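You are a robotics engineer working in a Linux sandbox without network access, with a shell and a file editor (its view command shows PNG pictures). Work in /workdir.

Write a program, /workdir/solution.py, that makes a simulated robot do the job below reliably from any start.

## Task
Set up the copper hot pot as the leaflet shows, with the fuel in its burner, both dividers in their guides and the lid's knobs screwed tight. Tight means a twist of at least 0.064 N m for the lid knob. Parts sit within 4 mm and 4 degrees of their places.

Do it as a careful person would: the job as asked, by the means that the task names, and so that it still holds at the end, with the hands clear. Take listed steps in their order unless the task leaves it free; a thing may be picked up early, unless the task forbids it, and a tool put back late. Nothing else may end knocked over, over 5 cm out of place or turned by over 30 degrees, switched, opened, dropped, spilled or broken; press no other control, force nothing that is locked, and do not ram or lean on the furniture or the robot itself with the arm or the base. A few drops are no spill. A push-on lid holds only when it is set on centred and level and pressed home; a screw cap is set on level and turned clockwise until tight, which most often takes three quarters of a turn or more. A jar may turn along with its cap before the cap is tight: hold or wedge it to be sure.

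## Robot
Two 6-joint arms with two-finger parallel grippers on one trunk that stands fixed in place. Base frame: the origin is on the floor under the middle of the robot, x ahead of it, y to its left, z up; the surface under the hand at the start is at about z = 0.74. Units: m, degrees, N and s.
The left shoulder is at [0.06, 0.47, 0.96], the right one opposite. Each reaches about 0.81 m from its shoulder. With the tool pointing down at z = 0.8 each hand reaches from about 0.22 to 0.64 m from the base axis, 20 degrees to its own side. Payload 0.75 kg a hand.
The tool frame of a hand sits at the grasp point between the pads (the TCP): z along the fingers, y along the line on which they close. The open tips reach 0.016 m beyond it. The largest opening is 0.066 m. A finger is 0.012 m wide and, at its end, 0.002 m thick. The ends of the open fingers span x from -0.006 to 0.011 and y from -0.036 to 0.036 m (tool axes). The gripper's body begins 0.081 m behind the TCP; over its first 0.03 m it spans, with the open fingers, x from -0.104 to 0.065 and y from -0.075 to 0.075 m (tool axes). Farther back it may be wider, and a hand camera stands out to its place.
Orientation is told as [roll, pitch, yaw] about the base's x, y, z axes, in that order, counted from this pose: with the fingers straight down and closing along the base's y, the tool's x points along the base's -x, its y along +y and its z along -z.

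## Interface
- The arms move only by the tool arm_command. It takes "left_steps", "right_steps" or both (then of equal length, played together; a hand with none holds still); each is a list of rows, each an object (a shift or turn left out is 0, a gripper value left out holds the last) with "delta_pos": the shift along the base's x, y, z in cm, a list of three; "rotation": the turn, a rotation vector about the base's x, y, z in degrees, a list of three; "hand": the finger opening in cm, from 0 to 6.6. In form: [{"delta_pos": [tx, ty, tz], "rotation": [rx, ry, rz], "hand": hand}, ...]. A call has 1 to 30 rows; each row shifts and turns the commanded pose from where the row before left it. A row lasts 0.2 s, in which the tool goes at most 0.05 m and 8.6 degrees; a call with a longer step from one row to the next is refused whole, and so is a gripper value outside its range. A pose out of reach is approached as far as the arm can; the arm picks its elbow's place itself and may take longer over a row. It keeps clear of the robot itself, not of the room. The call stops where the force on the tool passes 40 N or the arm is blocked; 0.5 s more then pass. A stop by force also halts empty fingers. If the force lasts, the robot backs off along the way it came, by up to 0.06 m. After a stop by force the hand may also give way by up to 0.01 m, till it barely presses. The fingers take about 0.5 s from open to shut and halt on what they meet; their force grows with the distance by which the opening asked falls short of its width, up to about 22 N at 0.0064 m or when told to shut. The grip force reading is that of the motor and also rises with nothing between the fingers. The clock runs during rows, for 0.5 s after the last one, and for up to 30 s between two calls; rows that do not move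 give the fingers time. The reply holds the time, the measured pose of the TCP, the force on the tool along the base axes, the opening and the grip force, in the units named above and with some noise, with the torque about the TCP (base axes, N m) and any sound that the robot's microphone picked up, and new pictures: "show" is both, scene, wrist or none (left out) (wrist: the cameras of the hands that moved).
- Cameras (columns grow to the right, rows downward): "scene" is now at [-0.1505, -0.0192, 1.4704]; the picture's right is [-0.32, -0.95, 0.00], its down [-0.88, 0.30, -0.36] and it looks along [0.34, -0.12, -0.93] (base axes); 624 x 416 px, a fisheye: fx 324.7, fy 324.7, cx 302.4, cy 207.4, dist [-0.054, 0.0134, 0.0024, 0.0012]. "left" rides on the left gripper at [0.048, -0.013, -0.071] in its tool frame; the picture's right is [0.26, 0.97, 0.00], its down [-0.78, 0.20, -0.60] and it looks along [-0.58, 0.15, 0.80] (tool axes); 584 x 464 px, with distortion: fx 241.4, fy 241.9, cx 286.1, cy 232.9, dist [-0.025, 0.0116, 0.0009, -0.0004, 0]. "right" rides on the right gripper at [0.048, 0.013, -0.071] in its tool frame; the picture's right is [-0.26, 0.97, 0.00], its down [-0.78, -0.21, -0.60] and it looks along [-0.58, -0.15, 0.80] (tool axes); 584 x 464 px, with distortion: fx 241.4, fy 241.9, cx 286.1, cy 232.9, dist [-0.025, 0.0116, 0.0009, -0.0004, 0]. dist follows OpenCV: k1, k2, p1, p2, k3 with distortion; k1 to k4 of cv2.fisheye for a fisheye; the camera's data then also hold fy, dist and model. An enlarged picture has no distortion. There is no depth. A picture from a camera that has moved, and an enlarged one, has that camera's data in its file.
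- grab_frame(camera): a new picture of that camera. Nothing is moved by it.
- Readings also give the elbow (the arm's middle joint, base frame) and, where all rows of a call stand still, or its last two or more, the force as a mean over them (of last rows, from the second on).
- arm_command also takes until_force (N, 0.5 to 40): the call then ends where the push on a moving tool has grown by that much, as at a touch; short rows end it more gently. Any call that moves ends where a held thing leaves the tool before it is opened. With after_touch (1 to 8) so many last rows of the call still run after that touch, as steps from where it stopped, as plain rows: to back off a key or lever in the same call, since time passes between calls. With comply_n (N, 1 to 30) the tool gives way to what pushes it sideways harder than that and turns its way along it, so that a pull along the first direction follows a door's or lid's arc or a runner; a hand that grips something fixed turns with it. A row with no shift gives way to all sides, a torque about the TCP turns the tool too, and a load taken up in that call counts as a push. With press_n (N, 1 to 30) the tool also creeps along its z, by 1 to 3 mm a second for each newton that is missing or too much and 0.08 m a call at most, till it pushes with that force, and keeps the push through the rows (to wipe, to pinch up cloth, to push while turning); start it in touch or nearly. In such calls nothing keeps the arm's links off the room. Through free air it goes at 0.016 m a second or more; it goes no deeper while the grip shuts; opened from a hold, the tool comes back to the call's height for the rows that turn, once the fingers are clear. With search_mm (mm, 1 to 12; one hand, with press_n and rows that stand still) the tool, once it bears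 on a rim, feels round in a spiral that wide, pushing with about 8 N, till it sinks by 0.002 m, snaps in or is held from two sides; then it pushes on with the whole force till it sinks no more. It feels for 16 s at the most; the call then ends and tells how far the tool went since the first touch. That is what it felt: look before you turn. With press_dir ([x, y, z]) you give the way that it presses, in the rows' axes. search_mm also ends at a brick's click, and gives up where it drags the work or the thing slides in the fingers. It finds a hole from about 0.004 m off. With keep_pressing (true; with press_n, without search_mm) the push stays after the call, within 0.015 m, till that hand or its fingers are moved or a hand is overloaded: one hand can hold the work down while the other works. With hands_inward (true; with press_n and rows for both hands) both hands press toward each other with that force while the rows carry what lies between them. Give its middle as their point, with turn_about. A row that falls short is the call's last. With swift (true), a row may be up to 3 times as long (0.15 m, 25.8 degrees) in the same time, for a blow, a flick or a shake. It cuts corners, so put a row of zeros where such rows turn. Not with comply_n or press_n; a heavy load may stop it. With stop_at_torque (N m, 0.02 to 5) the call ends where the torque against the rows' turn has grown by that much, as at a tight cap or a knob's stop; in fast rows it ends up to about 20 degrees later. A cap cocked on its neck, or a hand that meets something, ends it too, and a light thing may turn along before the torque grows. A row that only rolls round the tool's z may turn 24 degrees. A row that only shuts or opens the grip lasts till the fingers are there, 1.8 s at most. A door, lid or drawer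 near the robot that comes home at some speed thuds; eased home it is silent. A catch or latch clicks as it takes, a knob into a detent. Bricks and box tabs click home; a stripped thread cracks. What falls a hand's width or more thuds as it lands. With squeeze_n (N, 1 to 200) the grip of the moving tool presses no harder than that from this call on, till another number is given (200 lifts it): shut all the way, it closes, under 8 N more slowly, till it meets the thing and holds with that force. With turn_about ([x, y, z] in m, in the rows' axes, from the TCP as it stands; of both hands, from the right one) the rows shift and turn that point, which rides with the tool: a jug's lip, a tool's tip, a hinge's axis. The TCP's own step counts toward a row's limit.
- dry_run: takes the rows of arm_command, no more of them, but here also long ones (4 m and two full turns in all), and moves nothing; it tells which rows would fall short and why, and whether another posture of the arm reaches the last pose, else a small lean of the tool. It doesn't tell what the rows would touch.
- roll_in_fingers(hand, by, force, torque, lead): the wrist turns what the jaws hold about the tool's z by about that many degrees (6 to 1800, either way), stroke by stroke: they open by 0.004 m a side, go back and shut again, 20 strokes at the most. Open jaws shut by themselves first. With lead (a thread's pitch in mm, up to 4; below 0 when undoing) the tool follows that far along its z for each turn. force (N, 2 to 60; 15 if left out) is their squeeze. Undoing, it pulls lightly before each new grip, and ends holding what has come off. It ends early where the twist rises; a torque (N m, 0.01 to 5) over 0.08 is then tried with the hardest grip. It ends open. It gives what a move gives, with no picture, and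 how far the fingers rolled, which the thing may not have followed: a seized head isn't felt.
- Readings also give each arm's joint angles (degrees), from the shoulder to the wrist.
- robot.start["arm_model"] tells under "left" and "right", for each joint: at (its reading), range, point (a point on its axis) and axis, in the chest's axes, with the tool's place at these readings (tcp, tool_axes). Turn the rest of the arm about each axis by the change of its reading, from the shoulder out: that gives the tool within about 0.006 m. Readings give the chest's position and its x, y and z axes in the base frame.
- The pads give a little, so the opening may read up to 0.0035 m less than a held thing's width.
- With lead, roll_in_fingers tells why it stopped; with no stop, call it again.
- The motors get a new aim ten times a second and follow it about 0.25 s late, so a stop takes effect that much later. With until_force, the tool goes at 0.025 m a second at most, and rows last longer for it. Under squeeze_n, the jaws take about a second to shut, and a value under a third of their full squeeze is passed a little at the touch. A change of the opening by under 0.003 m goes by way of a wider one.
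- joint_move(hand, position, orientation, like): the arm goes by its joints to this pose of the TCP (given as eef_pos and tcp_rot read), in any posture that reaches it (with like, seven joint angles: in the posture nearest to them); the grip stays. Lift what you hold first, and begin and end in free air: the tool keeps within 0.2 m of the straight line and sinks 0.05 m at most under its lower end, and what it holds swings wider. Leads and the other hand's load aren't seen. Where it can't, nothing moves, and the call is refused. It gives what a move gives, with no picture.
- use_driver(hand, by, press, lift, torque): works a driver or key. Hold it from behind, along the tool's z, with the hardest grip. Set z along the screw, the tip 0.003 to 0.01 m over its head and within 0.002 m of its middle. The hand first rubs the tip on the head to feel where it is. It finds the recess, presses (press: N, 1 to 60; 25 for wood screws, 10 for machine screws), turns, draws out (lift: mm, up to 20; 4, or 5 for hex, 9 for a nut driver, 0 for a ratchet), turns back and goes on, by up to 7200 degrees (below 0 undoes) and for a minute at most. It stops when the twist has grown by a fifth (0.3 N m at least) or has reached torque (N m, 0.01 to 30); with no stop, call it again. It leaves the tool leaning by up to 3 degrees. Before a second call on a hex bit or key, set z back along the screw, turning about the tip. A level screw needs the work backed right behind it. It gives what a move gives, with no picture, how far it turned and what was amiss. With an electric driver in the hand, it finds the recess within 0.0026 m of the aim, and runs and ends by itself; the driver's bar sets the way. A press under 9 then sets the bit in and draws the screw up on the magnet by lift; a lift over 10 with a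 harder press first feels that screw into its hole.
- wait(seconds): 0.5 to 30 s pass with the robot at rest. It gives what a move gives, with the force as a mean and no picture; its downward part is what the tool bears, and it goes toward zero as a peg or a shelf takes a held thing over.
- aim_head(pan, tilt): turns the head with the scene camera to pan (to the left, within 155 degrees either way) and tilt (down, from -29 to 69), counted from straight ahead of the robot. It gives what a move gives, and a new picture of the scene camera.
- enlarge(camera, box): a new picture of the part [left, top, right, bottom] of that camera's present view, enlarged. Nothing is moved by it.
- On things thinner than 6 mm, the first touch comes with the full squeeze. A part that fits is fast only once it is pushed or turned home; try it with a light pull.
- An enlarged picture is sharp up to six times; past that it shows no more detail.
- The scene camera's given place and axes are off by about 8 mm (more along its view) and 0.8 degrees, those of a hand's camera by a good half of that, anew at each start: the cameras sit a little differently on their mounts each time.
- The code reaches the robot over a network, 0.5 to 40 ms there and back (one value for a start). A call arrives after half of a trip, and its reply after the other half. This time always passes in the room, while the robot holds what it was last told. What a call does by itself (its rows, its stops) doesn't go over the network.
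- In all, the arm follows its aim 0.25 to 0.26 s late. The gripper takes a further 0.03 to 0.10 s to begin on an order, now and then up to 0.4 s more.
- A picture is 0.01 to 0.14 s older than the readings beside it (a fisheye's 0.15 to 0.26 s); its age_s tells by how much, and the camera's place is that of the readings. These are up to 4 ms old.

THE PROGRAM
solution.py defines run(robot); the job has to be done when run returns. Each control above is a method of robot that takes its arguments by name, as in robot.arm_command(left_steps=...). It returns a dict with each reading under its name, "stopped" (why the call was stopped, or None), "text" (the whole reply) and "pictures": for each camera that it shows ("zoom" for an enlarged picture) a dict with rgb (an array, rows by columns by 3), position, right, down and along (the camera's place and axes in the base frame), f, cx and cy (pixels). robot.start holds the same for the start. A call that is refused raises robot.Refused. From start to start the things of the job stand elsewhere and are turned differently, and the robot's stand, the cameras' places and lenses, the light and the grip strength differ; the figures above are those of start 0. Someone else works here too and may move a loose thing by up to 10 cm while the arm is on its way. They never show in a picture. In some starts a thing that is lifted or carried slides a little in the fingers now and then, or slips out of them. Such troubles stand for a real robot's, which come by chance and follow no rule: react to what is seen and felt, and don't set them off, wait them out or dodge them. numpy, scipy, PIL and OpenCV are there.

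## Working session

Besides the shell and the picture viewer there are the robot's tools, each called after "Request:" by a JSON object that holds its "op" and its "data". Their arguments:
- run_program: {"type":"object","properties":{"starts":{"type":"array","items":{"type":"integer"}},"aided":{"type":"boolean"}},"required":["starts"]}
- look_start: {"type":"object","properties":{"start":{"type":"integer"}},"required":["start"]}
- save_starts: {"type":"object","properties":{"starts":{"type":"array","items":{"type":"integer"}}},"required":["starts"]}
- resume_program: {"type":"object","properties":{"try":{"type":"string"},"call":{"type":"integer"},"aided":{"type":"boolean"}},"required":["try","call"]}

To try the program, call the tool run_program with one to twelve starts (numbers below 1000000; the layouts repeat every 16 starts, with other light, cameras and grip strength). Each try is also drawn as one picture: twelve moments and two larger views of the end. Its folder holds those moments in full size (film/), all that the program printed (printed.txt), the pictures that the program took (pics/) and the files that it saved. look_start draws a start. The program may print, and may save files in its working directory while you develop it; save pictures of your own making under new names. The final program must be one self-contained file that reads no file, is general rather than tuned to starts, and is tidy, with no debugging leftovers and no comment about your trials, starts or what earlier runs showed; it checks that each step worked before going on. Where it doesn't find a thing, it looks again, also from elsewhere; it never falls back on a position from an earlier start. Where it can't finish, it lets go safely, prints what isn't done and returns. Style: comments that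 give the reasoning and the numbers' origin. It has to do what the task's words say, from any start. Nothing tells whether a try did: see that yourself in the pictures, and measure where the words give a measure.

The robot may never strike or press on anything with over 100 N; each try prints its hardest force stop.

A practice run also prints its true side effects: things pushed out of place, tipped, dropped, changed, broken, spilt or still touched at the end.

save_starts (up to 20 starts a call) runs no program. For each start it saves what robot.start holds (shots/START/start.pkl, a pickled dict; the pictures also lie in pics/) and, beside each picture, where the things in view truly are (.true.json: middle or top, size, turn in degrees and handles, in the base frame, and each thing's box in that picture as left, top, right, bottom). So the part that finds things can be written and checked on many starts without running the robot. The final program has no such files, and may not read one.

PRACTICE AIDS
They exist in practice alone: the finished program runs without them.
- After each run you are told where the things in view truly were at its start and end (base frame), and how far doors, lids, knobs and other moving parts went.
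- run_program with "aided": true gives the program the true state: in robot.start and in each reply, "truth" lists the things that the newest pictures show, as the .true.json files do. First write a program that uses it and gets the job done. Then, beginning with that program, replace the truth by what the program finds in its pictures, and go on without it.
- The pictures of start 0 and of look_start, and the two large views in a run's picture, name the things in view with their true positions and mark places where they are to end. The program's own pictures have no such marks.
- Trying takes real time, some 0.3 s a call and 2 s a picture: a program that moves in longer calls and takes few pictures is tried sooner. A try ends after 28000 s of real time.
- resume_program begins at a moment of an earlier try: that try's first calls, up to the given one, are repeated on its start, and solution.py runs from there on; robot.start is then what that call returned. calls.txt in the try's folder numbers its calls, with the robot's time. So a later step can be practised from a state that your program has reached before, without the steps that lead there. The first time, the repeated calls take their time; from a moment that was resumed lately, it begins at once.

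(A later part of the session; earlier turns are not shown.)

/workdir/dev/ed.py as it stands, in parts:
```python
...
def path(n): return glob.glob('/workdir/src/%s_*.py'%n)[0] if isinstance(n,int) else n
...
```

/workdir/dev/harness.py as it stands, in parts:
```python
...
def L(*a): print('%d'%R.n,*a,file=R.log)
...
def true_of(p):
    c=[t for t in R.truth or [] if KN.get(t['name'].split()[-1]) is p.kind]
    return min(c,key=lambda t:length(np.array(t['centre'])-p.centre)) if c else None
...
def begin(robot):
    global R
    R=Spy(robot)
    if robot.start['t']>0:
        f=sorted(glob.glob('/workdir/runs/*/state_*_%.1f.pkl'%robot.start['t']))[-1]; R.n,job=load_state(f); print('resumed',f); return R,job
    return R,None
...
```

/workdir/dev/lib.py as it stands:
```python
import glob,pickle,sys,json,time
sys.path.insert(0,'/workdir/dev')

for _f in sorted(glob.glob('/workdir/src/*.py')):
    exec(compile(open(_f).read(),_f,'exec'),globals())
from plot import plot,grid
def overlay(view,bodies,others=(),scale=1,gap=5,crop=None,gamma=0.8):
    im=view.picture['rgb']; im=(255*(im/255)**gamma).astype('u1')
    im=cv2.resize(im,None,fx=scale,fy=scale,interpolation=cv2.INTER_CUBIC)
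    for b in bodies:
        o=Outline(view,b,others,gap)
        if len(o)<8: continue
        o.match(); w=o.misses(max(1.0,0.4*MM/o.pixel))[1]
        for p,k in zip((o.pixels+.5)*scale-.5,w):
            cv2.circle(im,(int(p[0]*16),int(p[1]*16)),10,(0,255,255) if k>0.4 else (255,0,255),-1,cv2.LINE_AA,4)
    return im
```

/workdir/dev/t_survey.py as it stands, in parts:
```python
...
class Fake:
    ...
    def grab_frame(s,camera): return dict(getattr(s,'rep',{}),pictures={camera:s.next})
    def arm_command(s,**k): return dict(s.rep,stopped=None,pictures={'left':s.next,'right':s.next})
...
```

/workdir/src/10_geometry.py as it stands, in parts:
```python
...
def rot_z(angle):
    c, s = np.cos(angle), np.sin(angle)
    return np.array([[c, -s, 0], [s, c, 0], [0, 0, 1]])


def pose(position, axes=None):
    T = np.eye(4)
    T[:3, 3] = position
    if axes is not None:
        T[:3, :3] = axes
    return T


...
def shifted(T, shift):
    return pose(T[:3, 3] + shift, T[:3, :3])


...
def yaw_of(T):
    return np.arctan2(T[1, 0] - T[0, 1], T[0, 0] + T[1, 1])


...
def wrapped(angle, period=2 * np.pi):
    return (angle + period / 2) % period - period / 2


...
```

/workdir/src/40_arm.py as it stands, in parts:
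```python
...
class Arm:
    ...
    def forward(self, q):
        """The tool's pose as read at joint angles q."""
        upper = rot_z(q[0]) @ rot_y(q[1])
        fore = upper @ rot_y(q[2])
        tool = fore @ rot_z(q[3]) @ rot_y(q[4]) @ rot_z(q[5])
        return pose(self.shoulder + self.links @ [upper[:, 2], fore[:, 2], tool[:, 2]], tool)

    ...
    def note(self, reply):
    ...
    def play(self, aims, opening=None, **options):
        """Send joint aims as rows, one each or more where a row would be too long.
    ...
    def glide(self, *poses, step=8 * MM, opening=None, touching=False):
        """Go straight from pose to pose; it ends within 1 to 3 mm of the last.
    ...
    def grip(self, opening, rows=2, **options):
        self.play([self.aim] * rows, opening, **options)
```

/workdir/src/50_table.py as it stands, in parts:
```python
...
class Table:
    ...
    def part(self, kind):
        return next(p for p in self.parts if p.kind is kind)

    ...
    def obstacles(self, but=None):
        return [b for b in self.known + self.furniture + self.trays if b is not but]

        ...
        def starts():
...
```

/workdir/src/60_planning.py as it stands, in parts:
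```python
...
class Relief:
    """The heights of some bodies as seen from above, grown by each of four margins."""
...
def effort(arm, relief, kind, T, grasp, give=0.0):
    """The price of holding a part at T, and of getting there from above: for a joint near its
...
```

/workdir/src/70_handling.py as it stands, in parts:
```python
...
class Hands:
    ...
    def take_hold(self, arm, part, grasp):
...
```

View /workdir/runs/021_start0/film.png

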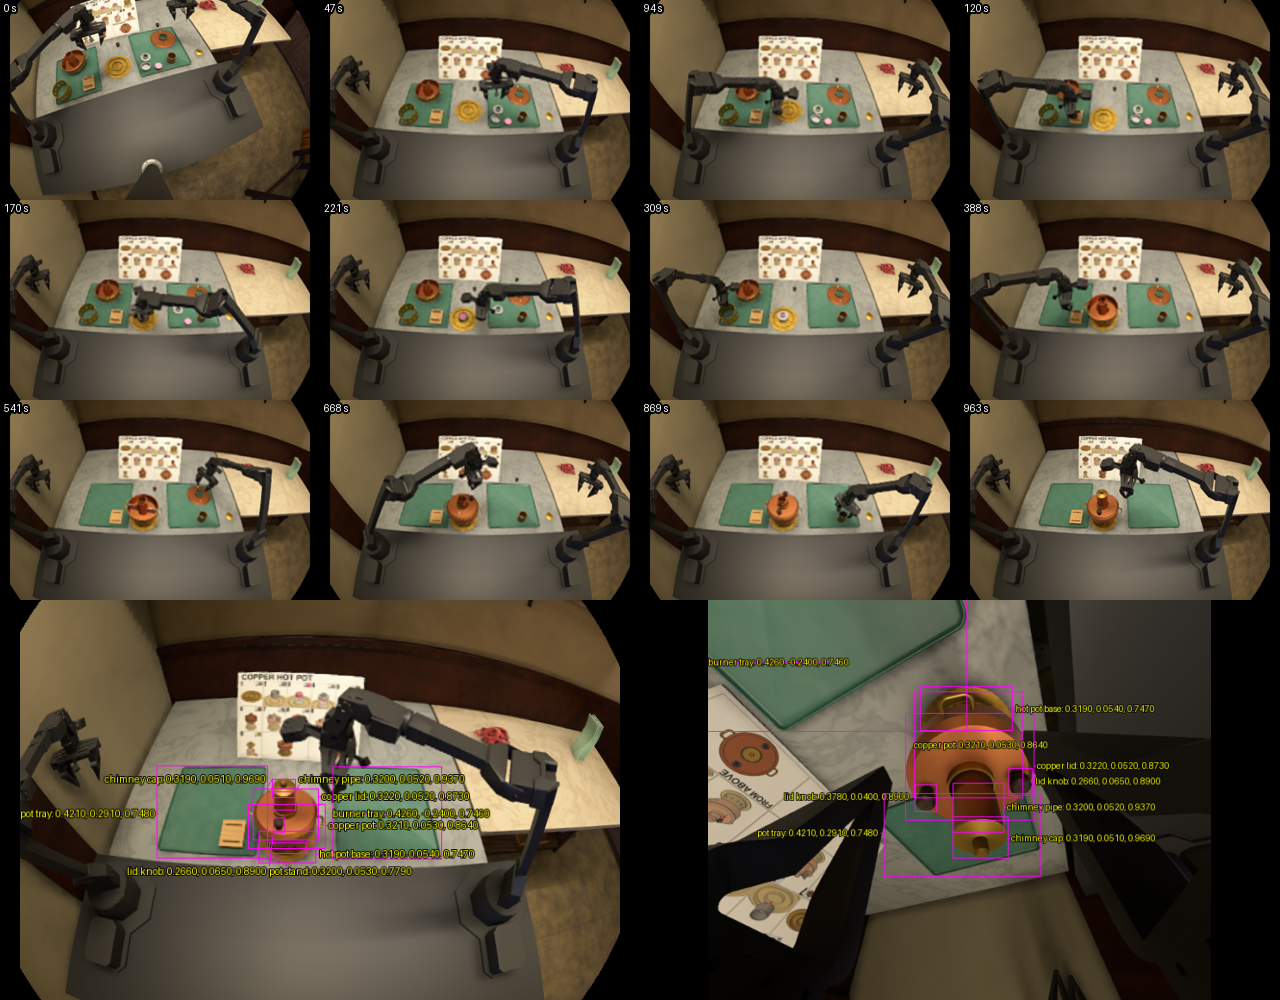

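```bash
cd /workdir
cat > solution.py <<'E'
import sys; sys.path.insert(0,'/workdir/dev')
import harness as H
from harness import *
def run(robot):
    R,job=begin(robot); T=job.table; hands=job.hands; arm=job.arms[0]; lid=T.part(LID)
    knob=min((p for p in T.parts if p.kind is KNOB),key=lambda p:p.at[0])
    rel=Relief(T.obstacles(but=knob))
    knob.T=knob.anchor=pose(knob.at)
    g=lambda a:pose(0,rot_z(a*DEG))@pose([0,0,.007+TIP[2]],FINGERS_DOWN)
    E={a:effort(arm,rel,KNOB,knob.T,g(a)) for a in range(-180,180,10)}; H.L({a:round(float(e),1) for a,e in E.items() if e<99})
    mid=yaw_of(lid.T)/DEG+90; mid=wrapped(mid,180); H.L('mid',mid)
    KNOB.width=22.5*MM
    hands.take_hold(arm,knob,g(mid+40)); arm.held=None; knob.seated=True
    def tell(tag):
        k,l=true_of(knob),true_of(lid); H.L(tag,'tz',arm.reply['left_torque'],'F',arm.reply['left_contact_force'],'lag %.2f'%((arm.aim-arm.q)[5]/DEG),'op %.1f'%(arm.opening/MM),'yaw %.1f'%(yaw_of(arm.hand.T@pose(0,FINGERS_DOWN))/DEG),k and (k['centre'],k['yaw'],k['tilt']),l and l['yaw'])
    H.L(true_of(knob))
    try:
      for stroke in range(9):
        arm.grip(0,squeeze_n=6,show='wrist'); tell('shut')
        for i in range(2):
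            arm.play([arm.aim+np.eye(6)[5]*DEG*5*(k+1) for k in range(8)],show='wrist'); tell('turn')
        arm.grip(31*MM); arm.play([arm.aim-np.eye(6)[5]*80*DEG])
    except Trouble: pass
    H.L(true_of(knob)); H.L(arm.reply['text'])
E
```

```text
(no output)
```

Request:
{"op": "resume_program", "data": {"try": "021_start0", "call": 546, "aided": true}}

```text
start 0: the program ran to its end; ended at 963 s after 62 calls; force stops 0; side effects: none; picture: runs/022_start0/film.png
truly, at the start (base frame, m): hot pot base middle [0.374, 0.026, 0.747], turned -11.0 degrees; burner cup middle [0.306, -0.128, 0.759], turned -90.0 degrees; fuel tablet middle [0.292, -0.196, 0.755], turned -70.0 degrees; flame ring middle [0.378, -0.147, 0.756], turned -2.0 degrees; pot stand middle [0.316, 0.381, 0.778], turned -1.0 degrees; copper pot middle [0.493, 0.29, 0.804], turned -90.0 degrees; broth divider middle [0.292, 0.211, 0.765], turned -90.0 degrees; broth divider middle [0.348, 0.211, 0.765], turned -90.0 degrees; copper lid middle [0.494, -0.295, 0.76], turned -90.0 degrees; chimney pipe middle [0.316, -0.282, 0.77], turned -90.0 degrees; chimney cap middle [0.33, -0.477, 0.754], turned 174.0 degrees; lid knob middle [0.536, -0.008, 0.753], turned -102.0 degrees; lid knob middle [0.633, -0.305, 0.753], turned 144.0 degrees; burner tray middle [0.426, -0.24, 0.746], turned -90.0 degrees; pot tray middle [0.421, 0.291, 0.748], turned -90.0 degrees; hot pot leaflet middle [0.721, 0.031, 0.873], turned -94.0 degrees
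truly, at the end (base frame, m): hot pot base middle [0.319, 0.054, 0.747], turned -12.0 degrees; pot stand middle [0.32, 0.053, 0.779], turned 57.0 degrees; copper pot middle [0.321, 0.052, 0.864], turned -102.0 degrees; copper lid middle [0.322, 0.052, 0.873], turned -104.0 degrees; chimney pipe middle [0.316, -0.282, 0.77], turned -90.0 degrees; chimney cap middle [0.33, -0.477, 0.754], turned 174.0 degrees; lid knob middle [0.266, 0.066, 0.888], turned -118.0 degrees; pot tray middle [0.421, 0.291, 0.748], turned -90.0 degrees; burner tray middle [0.426, -0.24, 0.746], turned -90.0 degrees
resumed /workdir/runs/021_start0/state_0546_851.8.pkl
```

```bash
cd /workdir; grep -v "grip " runs/022_start0/log.txt | cut -c1-420 | head -60
```

```text
546 {-180: 0.9, -170: 0.7, -160: 1.8, -60: 1.6, -50: 0.4, -40: 0.4, -30: 0.4, -20: 0.4, -10: 0.4, 0: 0.4, 10: 0.5, 20: 0.5, 30: 1.8, 130: 3.3, 140: 1.8, 150: 1.5, 160: 1.3, 170: 1.1}
546 mid -12.54833349109299
546   take left knob [276.0 65.3 874.2] 27/0
548    look hand[-0.8 0.6 0.0] 0.2d | knob m0.67 d[-0.3 0.9 0.3]
550    look hand[0.0 0.1 -0.6] 0.4d | knob m0.63 d[-0.3 -0.1 0.2]
551    settle True 1 [0.6 -0.5 0.7] 0.4d
553    look hand[-0.2 -0.0 0.1] 0.2d | knob m0.56 d[-0.3 -0.2 0.2]
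562    settle True 9 [-0.4 0.2 -0.8] 0.1d
563 {'name': 'lid knob', 'centre': [0.266, 0.065, 0.89], 'size': [0.025, 0.025, 0.027], 'yaw': -128.0, 'tilt': 0, 'foot_top_z': [0.876, 0.904]}
564 shut tz [-0.09, -0.1, -0.02] F [0.3, -1.1, -0.4] lag -0.58 op 24.2 yaw 27.5 ([0.266, 0.065, 0.89], -128.0, 0) -103.0
565 turn tz [-0.28, -0.15, 0.03] F [-1.4, 4.9, -0.6] lag 0.06 op 24.2 yaw -12.1 ([0.266, 0.066, 0.89], -167.0, 0) -103.0
566 turn tz [-0.27, 0.06, 0.09] F [-3.8, 4.8, -0.4] lag 0.24 op 24.2 yaw -52.1 ([0.266, 0.066, 0.89], 153.0, 0) -103.0
569 shut tz [-0.28, -0.2, -0.01] F [-4.1, 6.7, 0.3] lag -0.42 op 24.2 yaw 27.5 ([0.266, 0.066, 0.89], 153.0, 0) -103.0
570 turn tz [-0.36, -0.04, 0.1] F [-3.7, 3.8, 0.3] lag 0.16 op 24.2 yaw -12.0 ([0.266, 0.065, 0.89], 114.0, 0) -103.0
571 turn tz [-0.36, -0.04, 0.04] F [-2.7, 6.6, 0.5] lag 0.51 op 24.2 yaw -51.9 ([0.266, 0.065, 0.89], 74.0, 0) -103.0
574 shut tz [0.06, -0.04, -0.02] F [0.4, -3.5, 1.3] lag -0.32 op 24.2 yaw 27.6 ([0.266, 0.065, 0.89], 74.0, 0) -103.0
575 turn tz [-0.31, -0.21, -0.02] F [-2.7, 4.5, -0.1] lag 0.17 op 24.2 yaw -11.9 ([0.266, 0.066, 0.89], 35.0, 0) -104.0
576 turn tz [0.2, 0.15, 0.06] F [-0.5, -0.7, 2.1] lag 0.17 op 24.2 yaw -52.1 ([0.266, 0.066, 0.889], -5.0, 0) -103.0
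579 shut tz [-0.14, -0.14, -0.06] F [-1.1, 0.6, 0.2] lag -0.58 op 24.2 yaw 27.5 ([0.266, 0.066, 0.889], -5.0, 0) -104.0
580 turn tz [0.32, 0.16, 0.04] F [1.5, -3.4, 2.3] lag 0.20 op 24.2 yaw -11.9 ([0.267, 0.066, 0.889], -44.0, 0) -104.0
581 turn tz [0.31, 0.24, 0.08] F [2.7, -3.7, 2.5] lag 0.33 op 24.2 yaw -52.0 ([0.266, 0.066, 0.889], -84.0, 0) -104.0
584 shut tz [-0.21, -0.16, 0.03] F [-2.7, 1.8, 0.6] lag -0.34 op 24.2 yaw 27.6 ([0.266, 0.066, 0.889], -84.0, 0) -104.0
585 turn tz [-0.05, 0.04, 0.06] F [-1.0, 0.3, 1.5] lag -0.01 op 24.2 yaw -12.0 ([0.267, 0.066, 0.889], -123.0, 0) -104.0
586 turn tz [0.29, 0.21, 0.07] F [1.9, -2.0, 1.4] lag 0.35 op 24.2 yaw -51.9 ([0.267, 0.066, 0.889], -163.0, 0) -104.0
589 shut tz [0.07, -0.04, -0.04] F [1.3, -4.3, 1.5] lag -0.58 op 24.2 yaw 27.6 ([0.267, 0.066, 0.889], -163.0, 0) -104.0
590 turn tz [0.21, 0.17, 0.03] F [-0.1, 0.0, 1.8] lag 0.45 op 24.2 yaw -11.6 ([0.267, 0.066, 0.889], 158.0, 0) -104.0
591 turn tz [-0.15, 0.04, 0.1] F [0.6, 0.6, 0.0] lag 0.62 op 24.2 yaw -51.7 ([0.267, 0.066, 0.889], 118.0, 0) -104.0
594 shut tz [-0.21, -0.15, 0.01] F [-1.4, 1.6, 0.7] lag -0.27 op 24.2 yaw 27.9 ([0.266, 0.066, 0.889], 118.0, 0) -104.0
595 turn tz [0.25, 0.24, 0.07] F [1.6, -1.8, 1.5] lag 0.34 op 24.2 yaw -11.7 ([0.267, 0.066, 0.889], 79.0, 0) -105.0
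596 turn tz [-0.11, 0.05, 0.07] F [-1.4, 3.2, -0.3] lag 0.74 op 24.2 yaw -51.7 ([0.266, 0.066, 0.889], 40.0, 0) -104.0
599 shut tz [-0.23, -0.18, 0.04] F [-2.1, 2.1, -0.3] lag -0.29 op 24.2 yaw 27.8 ([0.266, 0.066, 0.889], 40.0, 0) -104.0
600 turn tz [-0.06, 0.04, 0.08] F [-1.5, 2.0, -0.2] lag 0.61 op 24.2 yaw -11.4 ([0.267, 0.066, 0.889], 1.0, 0) -105.0
601 turn tz [-0.34, -0.05, 0.09] F [-5.8, 10.6, 0.1] lag 0.75 op 24.2 yaw -51.7 ([0.267, 0.066, 0.889], -39.0, 0) -104.0
604 shut tz [-0.2, -0.11, 0.01] F [-1.7, 2.2, -0.1] lag -0.38 op 24.2 yaw 27.8 ([0.267, 0.066, 0.889], -39.0, 0) -104.0
605 turn tz [-0.33, -0.05, 0.11] F [-4.9, 9.5, -0.9] lag 0.66 op 24.2 yaw -11.4 ([0.267, 0.066, 0.889], -78.0, 0) -105.0
606 turn tz [0.15, 0.17, 0.1] F [-0.5, 1.5, 0.7] lag 0.66 op 24.2 yaw -51.7 ([0.267, 0.066, 0.889], -117.0, 0) -104.0
608 {'name': 'lid knob', 'centre': [0.266, 0.066, 0.888], 'size': [0.025, 0.025, 0.027], 'yaw': -118.0, 'tilt': 0, 'foot_top_z': [0.875, 0.902]}
608 t: 963.0
left_eef_pos: [0.2625, 0.0654, 0.8988]
left_tcp_rot: [0.2, 3.2, 30.1]
left_contact_force: [2.7, -6.2, 2.9]
left_torque: [0.33, 0.1, -0.08]
left_opening: 0.0312
left_gripper_force: 0.1
left_joint angles: [62.0, 23.6, 0.0, 88.5, 3.5, 68.0, 90.7]
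left_elbow: [0.142, 0.316, 1.211]
right_eef_pos: [0.3035, -0.5806, 1.0153]
right_tcp_rot: [-0.2, 0.0, -23.9]
right_contact_force: [0.5, -0.2, 0.0]
right_torque: [-0.03, -0.01, 0.01]
right_opening: 0.0655
right_gripper_force: 0.1
right_joint angles: [-24.2, -16.5, 0.0, 116.0, -0.3, 80.5, -0.3]
right_elbow: [0.0339, -0.4579, 1.2651]
left joints allow a turn about the tool's z of: [260.0, -80.0]
chest position: [0.0, 0.0, 0.9601]
chest axes: [[1.0, 0.0, 0.0], [0.0, 1.0, 0.0], [0.0, 0.0, 1.0]]
head pan, tilt: [-0.1, 52.0]
```

```bash
cd /workdir
cat > solution.py <<'E'
import sys; sys.path.insert(0,'/workdir/dev')
import harness as H
from harness import *
def run(robot):
  R,job=begin(robot); T=job.table; hands=job.hands; arm=job.arms[0]; lid=T.part(LID)
  g=lambda a:pose(0,rot_z(a*DEG))@pose([0,0,.007+TIP[2]],FINGERS_DOWN)
  mid=wrapped(yaw_of(lid.T)/DEG+90,180); KNOB.width=22.5*MM; J=np.eye(6)[5]*DEG
  def tell(tag):
        k,l=true_of(knob),true_of(lid); H.L(tag,'tz',arm.reply['left_torque'][2],'lag %.2f'%((arm.aim-arm.q)[5]/DEG),'op %.1f'%(arm.opening/MM),arm.reply['left_gripper_force'],'yaw %.1f'%(yaw_of(arm.hand.T@pose(0,FINGERS_DOWN))/DEG),k and (k['foot_top_z'],k['yaw']),l and l['yaw'])
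  for which,knob in enumerate(sorted((p for p in T.parts if p.kind is KNOB),key=lambda p:p.at[0])):
    knob.T=knob.anchor=pose(knob.at)
    hands.take_hold(arm,knob,g(mid+40)); arm.held=None; knob.seated=True
    try:
     if which==0:
      for stroke in range(12):
        arm.grip(0,rows=1,squeeze_n=4); arm.play([arm.aim+J*80]); arm.grip(31*MM,rows=1); arm.play([arm.aim-J*80])
      for sq in(3,3,4,6,8,12,16,200):
        arm.grip(0,squeeze_n=sq,show='wrist'); tell('shut %d'%sq)
        for i in range(4):
            arm.play([arm.aim+J*2*(k+1) for k in range(10)],show='wrist'); tell('   turn')
        rep=R.wait(seconds=1); H.L('   wait',{k:v for k,v in rep.items() if 'left' in k and('torque' in k or 'mean' in k or 'force' in k)})
        arm.grip(31*MM); arm.play([arm.aim-J*80])
     else:
      q0=arm.aim.copy()
      for k in range(14):
        rep=R.roll_in_fingers(hand='left',by=(80,80,160)[k] if k<3 else 80,force=10,torque=0.075,lead=0.8); arm.note(rep); arm.aim=arm.q-arm.sag(arm.q)
        H.L([l for l in rep['text'].split('\n') if not l.startswith(('left_','right_','chest','head','t:','left joints'))],'q6 %.1f'%((arm.q-q0)[5]/DEG),rep['left_eef_pos'])
        R.grab_frame(camera='left'); tell('rolled')
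        d=(arm.q-q0)[5]/DEG
        if abs(d)>5:
            ax=arm.forward(arm.q)[:3,2]; arm.note(R.arm_command(left_steps=[{'rotation':(-ax*d/12).tolist()}]*12))
      return
    except Trouble: pass
    arm.glide(shifted(arm.hand.T,.04*UP))
E
```

```text
(no output)
```

Request:
{"op": "resume_program", "data": {"try": "021_start0", "call": 546, "aided": true}}

```text
start 0: the program ran to its end; ended at 1224 s after 171 calls; force stops 0; side effects: none; picture: runs/023_start0/film.png
truly, at the start (base frame, m): hot pot base middle [0.374, 0.026, 0.747], turned -11.0 degrees; burner cup middle [0.306, -0.128, 0.759], turned -90.0 degrees; fuel tablet middle [0.292, -0.196, 0.755], turned -70.0 degrees; flame ring middle [0.378, -0.147, 0.756], turned -2.0 degrees; pot stand middle [0.316, 0.381, 0.778], turned -1.0 degrees; copper pot middle [0.493, 0.29, 0.804], turned -90.0 degrees; broth divider middle [0.292, 0.211, 0.765], turned -90.0 degrees; broth divider middle [0.348, 0.211, 0.765], turned -90.0 degrees; copper lid middle [0.494, -0.295, 0.76], turned -90.0 degrees; chimney pipe middle [0.316, -0.282, 0.77], turned -90.0 degrees; chimney cap middle [0.33, -0.477, 0.754], turned 174.0 degrees; lid knob middle [0.536, -0.008, 0.753], turned -102.0 degrees; lid knob middle [0.633, -0.305, 0.753], turned 144.0 degrees; burner tray middle [0.426, -0.24, 0.746], turned -90.0 degrees; pot tray middle [0.421, 0.291, 0.748], turned -90.0 degrees; hot pot leaflet middle [0.721, 0.031, 0.873], turned -94.0 degrees
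truly, at the end (base frame, m): hot pot base middle [0.319, 0.053, 0.747], turned -12.0 degrees; pot stand middle [0.319, 0.052, 0.779], turned 59.0 degrees; copper pot middle [0.32, 0.053, 0.864], turned -98.0 degrees; copper lid middle [0.319, 0.053, 0.873], turned -102.0 degrees; chimney pipe middle [0.316, -0.282, 0.77], turned -90.0 degrees; chimney cap middle [0.33, -0.477, 0.754], turned 174.0 degrees; lid knob middle [0.375, 0.042, 0.89], turned -131.0 degrees; lid knob middle [0.264, 0.065, 0.888], turned -126.0 degrees; pot tray middle [0.421, 0.291, 0.748], turned -90.0 degrees; burner tray middle [0.426, -0.24, 0.746], turned -90.0 degrees; hot pot leaflet middle [0.721, 0.031, 0.873], turned -94.0 degrees
resumed /workdir/runs/021_start0/state_0546_851.8.pkl
```

```bash
cd /workdir; grep -v "grip \|look\|settle" runs/023_start0/log.txt | cut -c1-330 | head -90
```

```text
546   take left knob [276.0 65.3 874.2] 27/0
605 shut 3 tz -0.03 lag -0.55 op 24.6 2.8 yaw 27.4 ([0.874, 0.901], 6.0) -102.0
606    turn tz -0.01 lag -0.34 op 24.6 2.7 yaw 7.5 ([0.874, 0.901], -6.0) -102.0
607    turn tz -0.02 lag -0.37 op 24.6 2.1 yaw -12.5 ([0.874, 0.901], -22.0) -103.0
608    turn tz 0.04 lag 0.05 op 24.6 2.4 yaw -32.2 ([0.874, 0.901], -41.0) -104.0
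609    turn tz 0.09 lag 0.22 op 24.6 2.0 yaw -52.3 ([0.874, 0.901], -60.0) -104.0
610    wait {'left_contact_force': [-3.7, 7.3, 0.4], 'left_mean force': [-4.55, 7.18, 0.12], 'left_torque': [-0.35, -0.04, 0.09], 'left_gripper_force': 2.5}
613 shut 3 tz 0.01 lag -0.45 op 24.6 4.2 yaw 27.4 ([0.874, 0.901], -58.0) -101.0
614    turn tz 0.05 lag 0.05 op 24.6 3.8 yaw 7.7 ([0.874, 0.901], -77.0) -102.0
615    turn tz 0.04 lag 0.05 op 24.2 4.3 yaw -12.3 ([0.874, 0.901], -96.0) -102.0
616    turn tz 0.11 lag 0.39 op 24.2 3.8 yaw -32.1 ([0.874, 0.901], -108.0) -103.0
617    turn tz 0.1 lag -0.09 op 24.6 2.1 yaw -52.7 ([0.874, 0.901], -111.0) -104.0
618    wait {'left_contact_force': [-1.2, 1.1, 0.2], 'left_mean force': [-0.75, 0.75, 0.34], 'left_torque': [-0.13, 0.06, 0.11], 'left_gripper_force': 2.3}
621 shut 4 tz 0.0 lag -0.60 op 24.6 4.9 yaw 27.2 ([0.874, 0.901], -110.0) -103.0
622    turn tz 0.16 lag 0.52 op 24.2 4.6 yaw 8.2 ([0.874, 0.901], -111.0) -103.0
623    turn tz 0.08 lag 0.26 op 24.2 4.4 yaw -12.2 ([0.874, 0.901], -111.0) -104.0
624    turn tz 0.03 lag 0.27 op 24.2 4.5 yaw -32.3 ([0.874, 0.901], -112.0) -105.0
625    turn tz 0.03 lag 0.27 op 24.2 4.3 yaw -52.4 ([0.874, 0.901], -114.0) -106.0
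626    wait {'left_contact_force': [-0.5, 0.7, -0.2], 'left_mean force': [0.06, -0.47, 0.52], 'left_torque': [-0.28, -0.18, 0.05], 'left_gripper_force': 5.0}
629 shut 6 tz 0.08 lag -0.38 op 24.2 5.7 yaw 27.1 ([0.874, 0.901], -111.0) -104.0
630    turn tz 0.11 lag 0.16 op 24.2 5.9 yaw 7.7 ([0.874, 0.901], -112.0) -104.0
631    turn tz 0.12 lag 0.29 op 24.2 5.5 yaw -12.3 ([0.874, 0.901], -113.0) -104.0
632    turn tz 0.01 lag 0.19 op 24.2 5.2 yaw -32.6 ([0.874, 0.901], -115.0) -105.0
633    turn tz 0.06 lag 0.11 op 24.2 5.7 yaw -52.7 ([0.874, 0.901], -118.0) -107.0
634    wait {'left_contact_force': [2.6, -4.0, 0.5], 'left_mean force': [2.07, -4.1, 0.6], 'left_torque': [0.21, 0.19, 0.05], 'left_gripper_force': 5.4}
637 shut 8 tz 0.01 lag -0.20 op 24.2 6.6 yaw 27.1 ([0.875, 0.902], -114.0) -103.0
638    turn tz 0.14 lag 0.14 op 24.2 6.6 yaw 7.6 ([0.874, 0.901], -113.0) -103.0
639    turn tz 0.06 lag 0.47 op 24.2 6.7 yaw -12.4 ([0.874, 0.901], -116.0) -103.0
640    turn tz 0.08 lag 0.38 op 24.2 7.2 yaw -32.6 ([0.874, 0.901], -119.0) -106.0
641    turn tz 0.1 lag -0.01 op 24.2 6.7 yaw -52.9 ([0.874, 0.901], -121.0) -107.0
642    wait {'left_contact_force': [-0.6, -2.2, -0.3], 'left_mean force': [0.09, -1.58, 0.26], 'left_torque': [-0.24, -0.16, 0.08], 'left_gripper_force': 6.9}
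645 shut 12 tz 0.04 lag -0.35 op 23.8 10.4 yaw 26.9 ([0.874, 0.901], -118.0) -104.0
646    turn tz 0.12 lag 0.59 op 24.2 11.8 yaw 7.8 ([0.874, 0.901], -128.0) -104.0
647    turn tz 0.09 lag 0.44 op 23.8 10.3 yaw -12.5 ([0.874, 0.901], -129.0) -104.0
648    turn tz 0.19 lag 0.82 op 23.8 10.8 yaw -32.2 ([0.874, 0.901], -130.0) -105.0
649    turn tz 0.1 lag 0.66 op 23.8 10.3 yaw -52.4 ([0.874, 0.901], -131.0) -106.0
650    wait {'left_contact_force': [4.8, -9.7, 2.7], 'left_mean force': [5.7, -11.01, 3.42], 'left_torque': [0.31, 0.22, 0.09], 'left_gripper_force': 10.9}
653 shut 16 tz 0.0 lag -0.49 op 23.8 13.0 yaw 26.7 ([0.874, 0.901], -128.0) -104.0
654    turn tz 0.16 lag 0.74 op 23.8 12.8 yaw 7.8 ([0.874, 0.901], -129.0) -105.0
655    turn tz 0.11 lag 0.42 op 23.8 13.0 yaw -12.6 ([0.874, 0.901], -130.0) -106.0
656    turn tz 0.15 lag 0.61 op 23.8 13.0 yaw -32.5 ([0.874, 0.901], -130.0) -106.0
657    turn tz 0.11 lag 0.23 op 23.8 12.8 yaw -53.0 ([0.874, 0.901], -132.0) -107.0
658    wait {'left_contact_force': [5.1, -7.7, 2.1], 'left_mean force': [4.74, -8.69, 2.1], 'left_torque': [0.21, -0.02, 0.05], 'left_gripper_force': 12.9}
661 shut 200 tz 0.04 lag -0.38 op 23.8 22.0 yaw 26.6 ([0.875, 0.902], -130.0) -105.0
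662    turn tz 0.19 lag 1.07 op 23.4 21.5 yaw 7.9 ([0.875, 0.902], -131.0) -106.0
663    turn tz 0.26 lag 1.12 op 23.4 21.9 yaw -12.1 ([0.874, 0.901], -130.0) -105.0
664    turn tz 0.21 lag 0.80 op 23.8 21.9 yaw -32.4 ([0.874, 0.901], -132.0) -107.0
665    turn tz 0.14 lag 0.48 op 23.8 21.9 yaw -52.8 ([0.874, 0.901], -133.0) -108.0
666    wait {'left_contact_force': [5.3, -10.7, 3.9], 'left_mean force': [6.37, -11.35, 4.51], 'left_torque': [0.38, 0.05, 0.14], 'left_gripper_force': 22.2}
669   take left knob [386.9 40.1 874.3] 27/0
687 ['fingers rolled: 80.0', 'strokes: 2'] q6 80.3 [0.3718, 0.0339, 0.8995]
688 rolled tz 0.02 lag -0.34 op 37.8 0.0 yaw -53.0 ([0.876, 0.903], -49.0) -108.0
690    !! [] the arm has no room for the strokes
690 ['fingers rolled: 73.0', 'strokes: 4', 'stopped: the arm has no room for the strokes'] q6 144.4 [0.3722, 0.0339, 0.9054]
691 rolled tz 0.04 lag -0.34 op 24.2 8.0 yaw -118.2 ([0.876, 0.903], -122.0) -107.0
694 rolled tz 0.01 lag -0.34 op 0.0 10.4 yaw -173.0 ([0.876, 0.903], -131.0) -102.0
696    !! [] the jaws are shut, and hold nothing
696 ['fingers rolled: 0.0', 'strokes: 0', 'stopped: the jaws are shut, and hold nothing'] q6 0.1 [0.3718, 0.0347, 0.9265]
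697 rolled tz 0.02 lag -0.34 op 0.0 10.6 yaw 27.3 ([0.876, 0.903], -131.0) -102.0
698    !! [] the jaws are shut, and hold nothing
698 ['fingers rolled: 0.0', 'strokes: 0', 'stopped: the jaws are shut, and hold nothing'] q6 0.1 [0.372, 0.0346, 0.9264]
699 rolled tz -0.06 lag -0.34 op 0.0 10.2 yaw 27.3 ([0.876, 0.903], -131.0) -102.0
700    !! [] the jaws are shut, and hold nothing
700 ['fingers rolled: 0.0', 'strokes: 0', 'stopped: the jaws are shut, and hold nothing'] q6 0.1 [0.3721, 0.0346, 0.9263]
701 rolled tz 0.0 lag -0.34 op 0.0 11.1 yaw 27.3 ([0.876, 0.903], -131.0) -102.0
702    !! [] the jaws are shut, and hold nothing
702 ['fingers rolled: 0.0', 'strokes: 0', 'stopped: the jaws are shut, and hold nothing'] q6 0.1 [0.3722, 0.0346, 0.9261]
703 rolled tz -0.01 lag -0.34 op 0.0 10.7 yaw 27.4 ([0.876, 0.903], -131.0) -102.0
704    !! [] the jaws are shut, and hold nothing
704 ['fingers rolled: 0.0', 'strokes: 0', 'stopped: the jaws are shut, and hold nothing'] q6 0.1 [0.3722, 0.0346, 0.926]
705 rolled tz -0.02 lag -0.34 op 0.0 10.1 yaw 27.4 ([0.876, 0.903], -131.0) -102.0
706    !! [] the jaws are shut, and hold nothing
706 ['fingers rolled: 0.0', 'strokes: 0', 'stopped: the jaws are shut, and hold nothing'] q6 0.0 [0.3722, 0.0345, 0.9257]
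707 rolled tz 0.02 lag -0.34 op 0.0 10.3 yaw 27.4 ([0.876, 0.903], -131.0) -102.0
708    !! [] the jaws are shut, and hold nothing
708 ['fingers rolled: 0.0', 'strokes: 0', 'stopped: the jaws are shut, and hold nothing'] q6 0.0 [0.3722, 0.0345, 0.9255]
709 rolled tz -0.04 lag -0.34 op 0.0 11.1 yaw 27.4 ([0.876, 0.903], -131.0) -102.0
710    !! [] the jaws are shut, and hold nothing
710 ['fingers rolled: 0.0', 'strokes: 0', 'stopped: the jaws are shut, and hold nothing'] q6 0.1 [0.3723, 0.0345, 0.9253]
711 rolled tz 0.01 lag -0.34 op 0.0 10.8 yaw 27.4 ([0.876, 0.903], -131.0) -102.0
712    !! [] the jaws are shut, and hold nothing
712 ['fingers rolled: 0.0', 'strokes: 0', 'stopped: the jaws are shut, and hold nothing'] q6 0.1 [0.3726, 0.0345, 0.9252]
713 rolled tz -0.03 lag -0.34 op 0.0 10.2 yaw 27.4 ([0.876, 0.903], -131.0) -102.0
714    !! [] the jaws are shut, and hold nothing
714 ['fingers rolled: 0.0', 'strokes: 0', 'stopped: the jaws are shut, and hold nothing'] q6 0.1 [0.3726, 0.0345, 0.925]
715 rolled tz -0.04 lag -0.34 op 0.0 10.4 yaw 27.4 ([0.876, 0.903], -131.0) -102.0
716    !! [] the jaws are shut, and hold nothing
716 ['fingers rolled: 0.0', 'strokes: 0', 'stopped: the jaws are shut, and hold nothing'] q6 0.1 [0.3727, 0.0345, 0.9248]
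717 rolled tz -0.03 lag -0.34 op 0.0 10.5 yaw 27.4 ([0.876, 0.903], -131.0) -102.0
```

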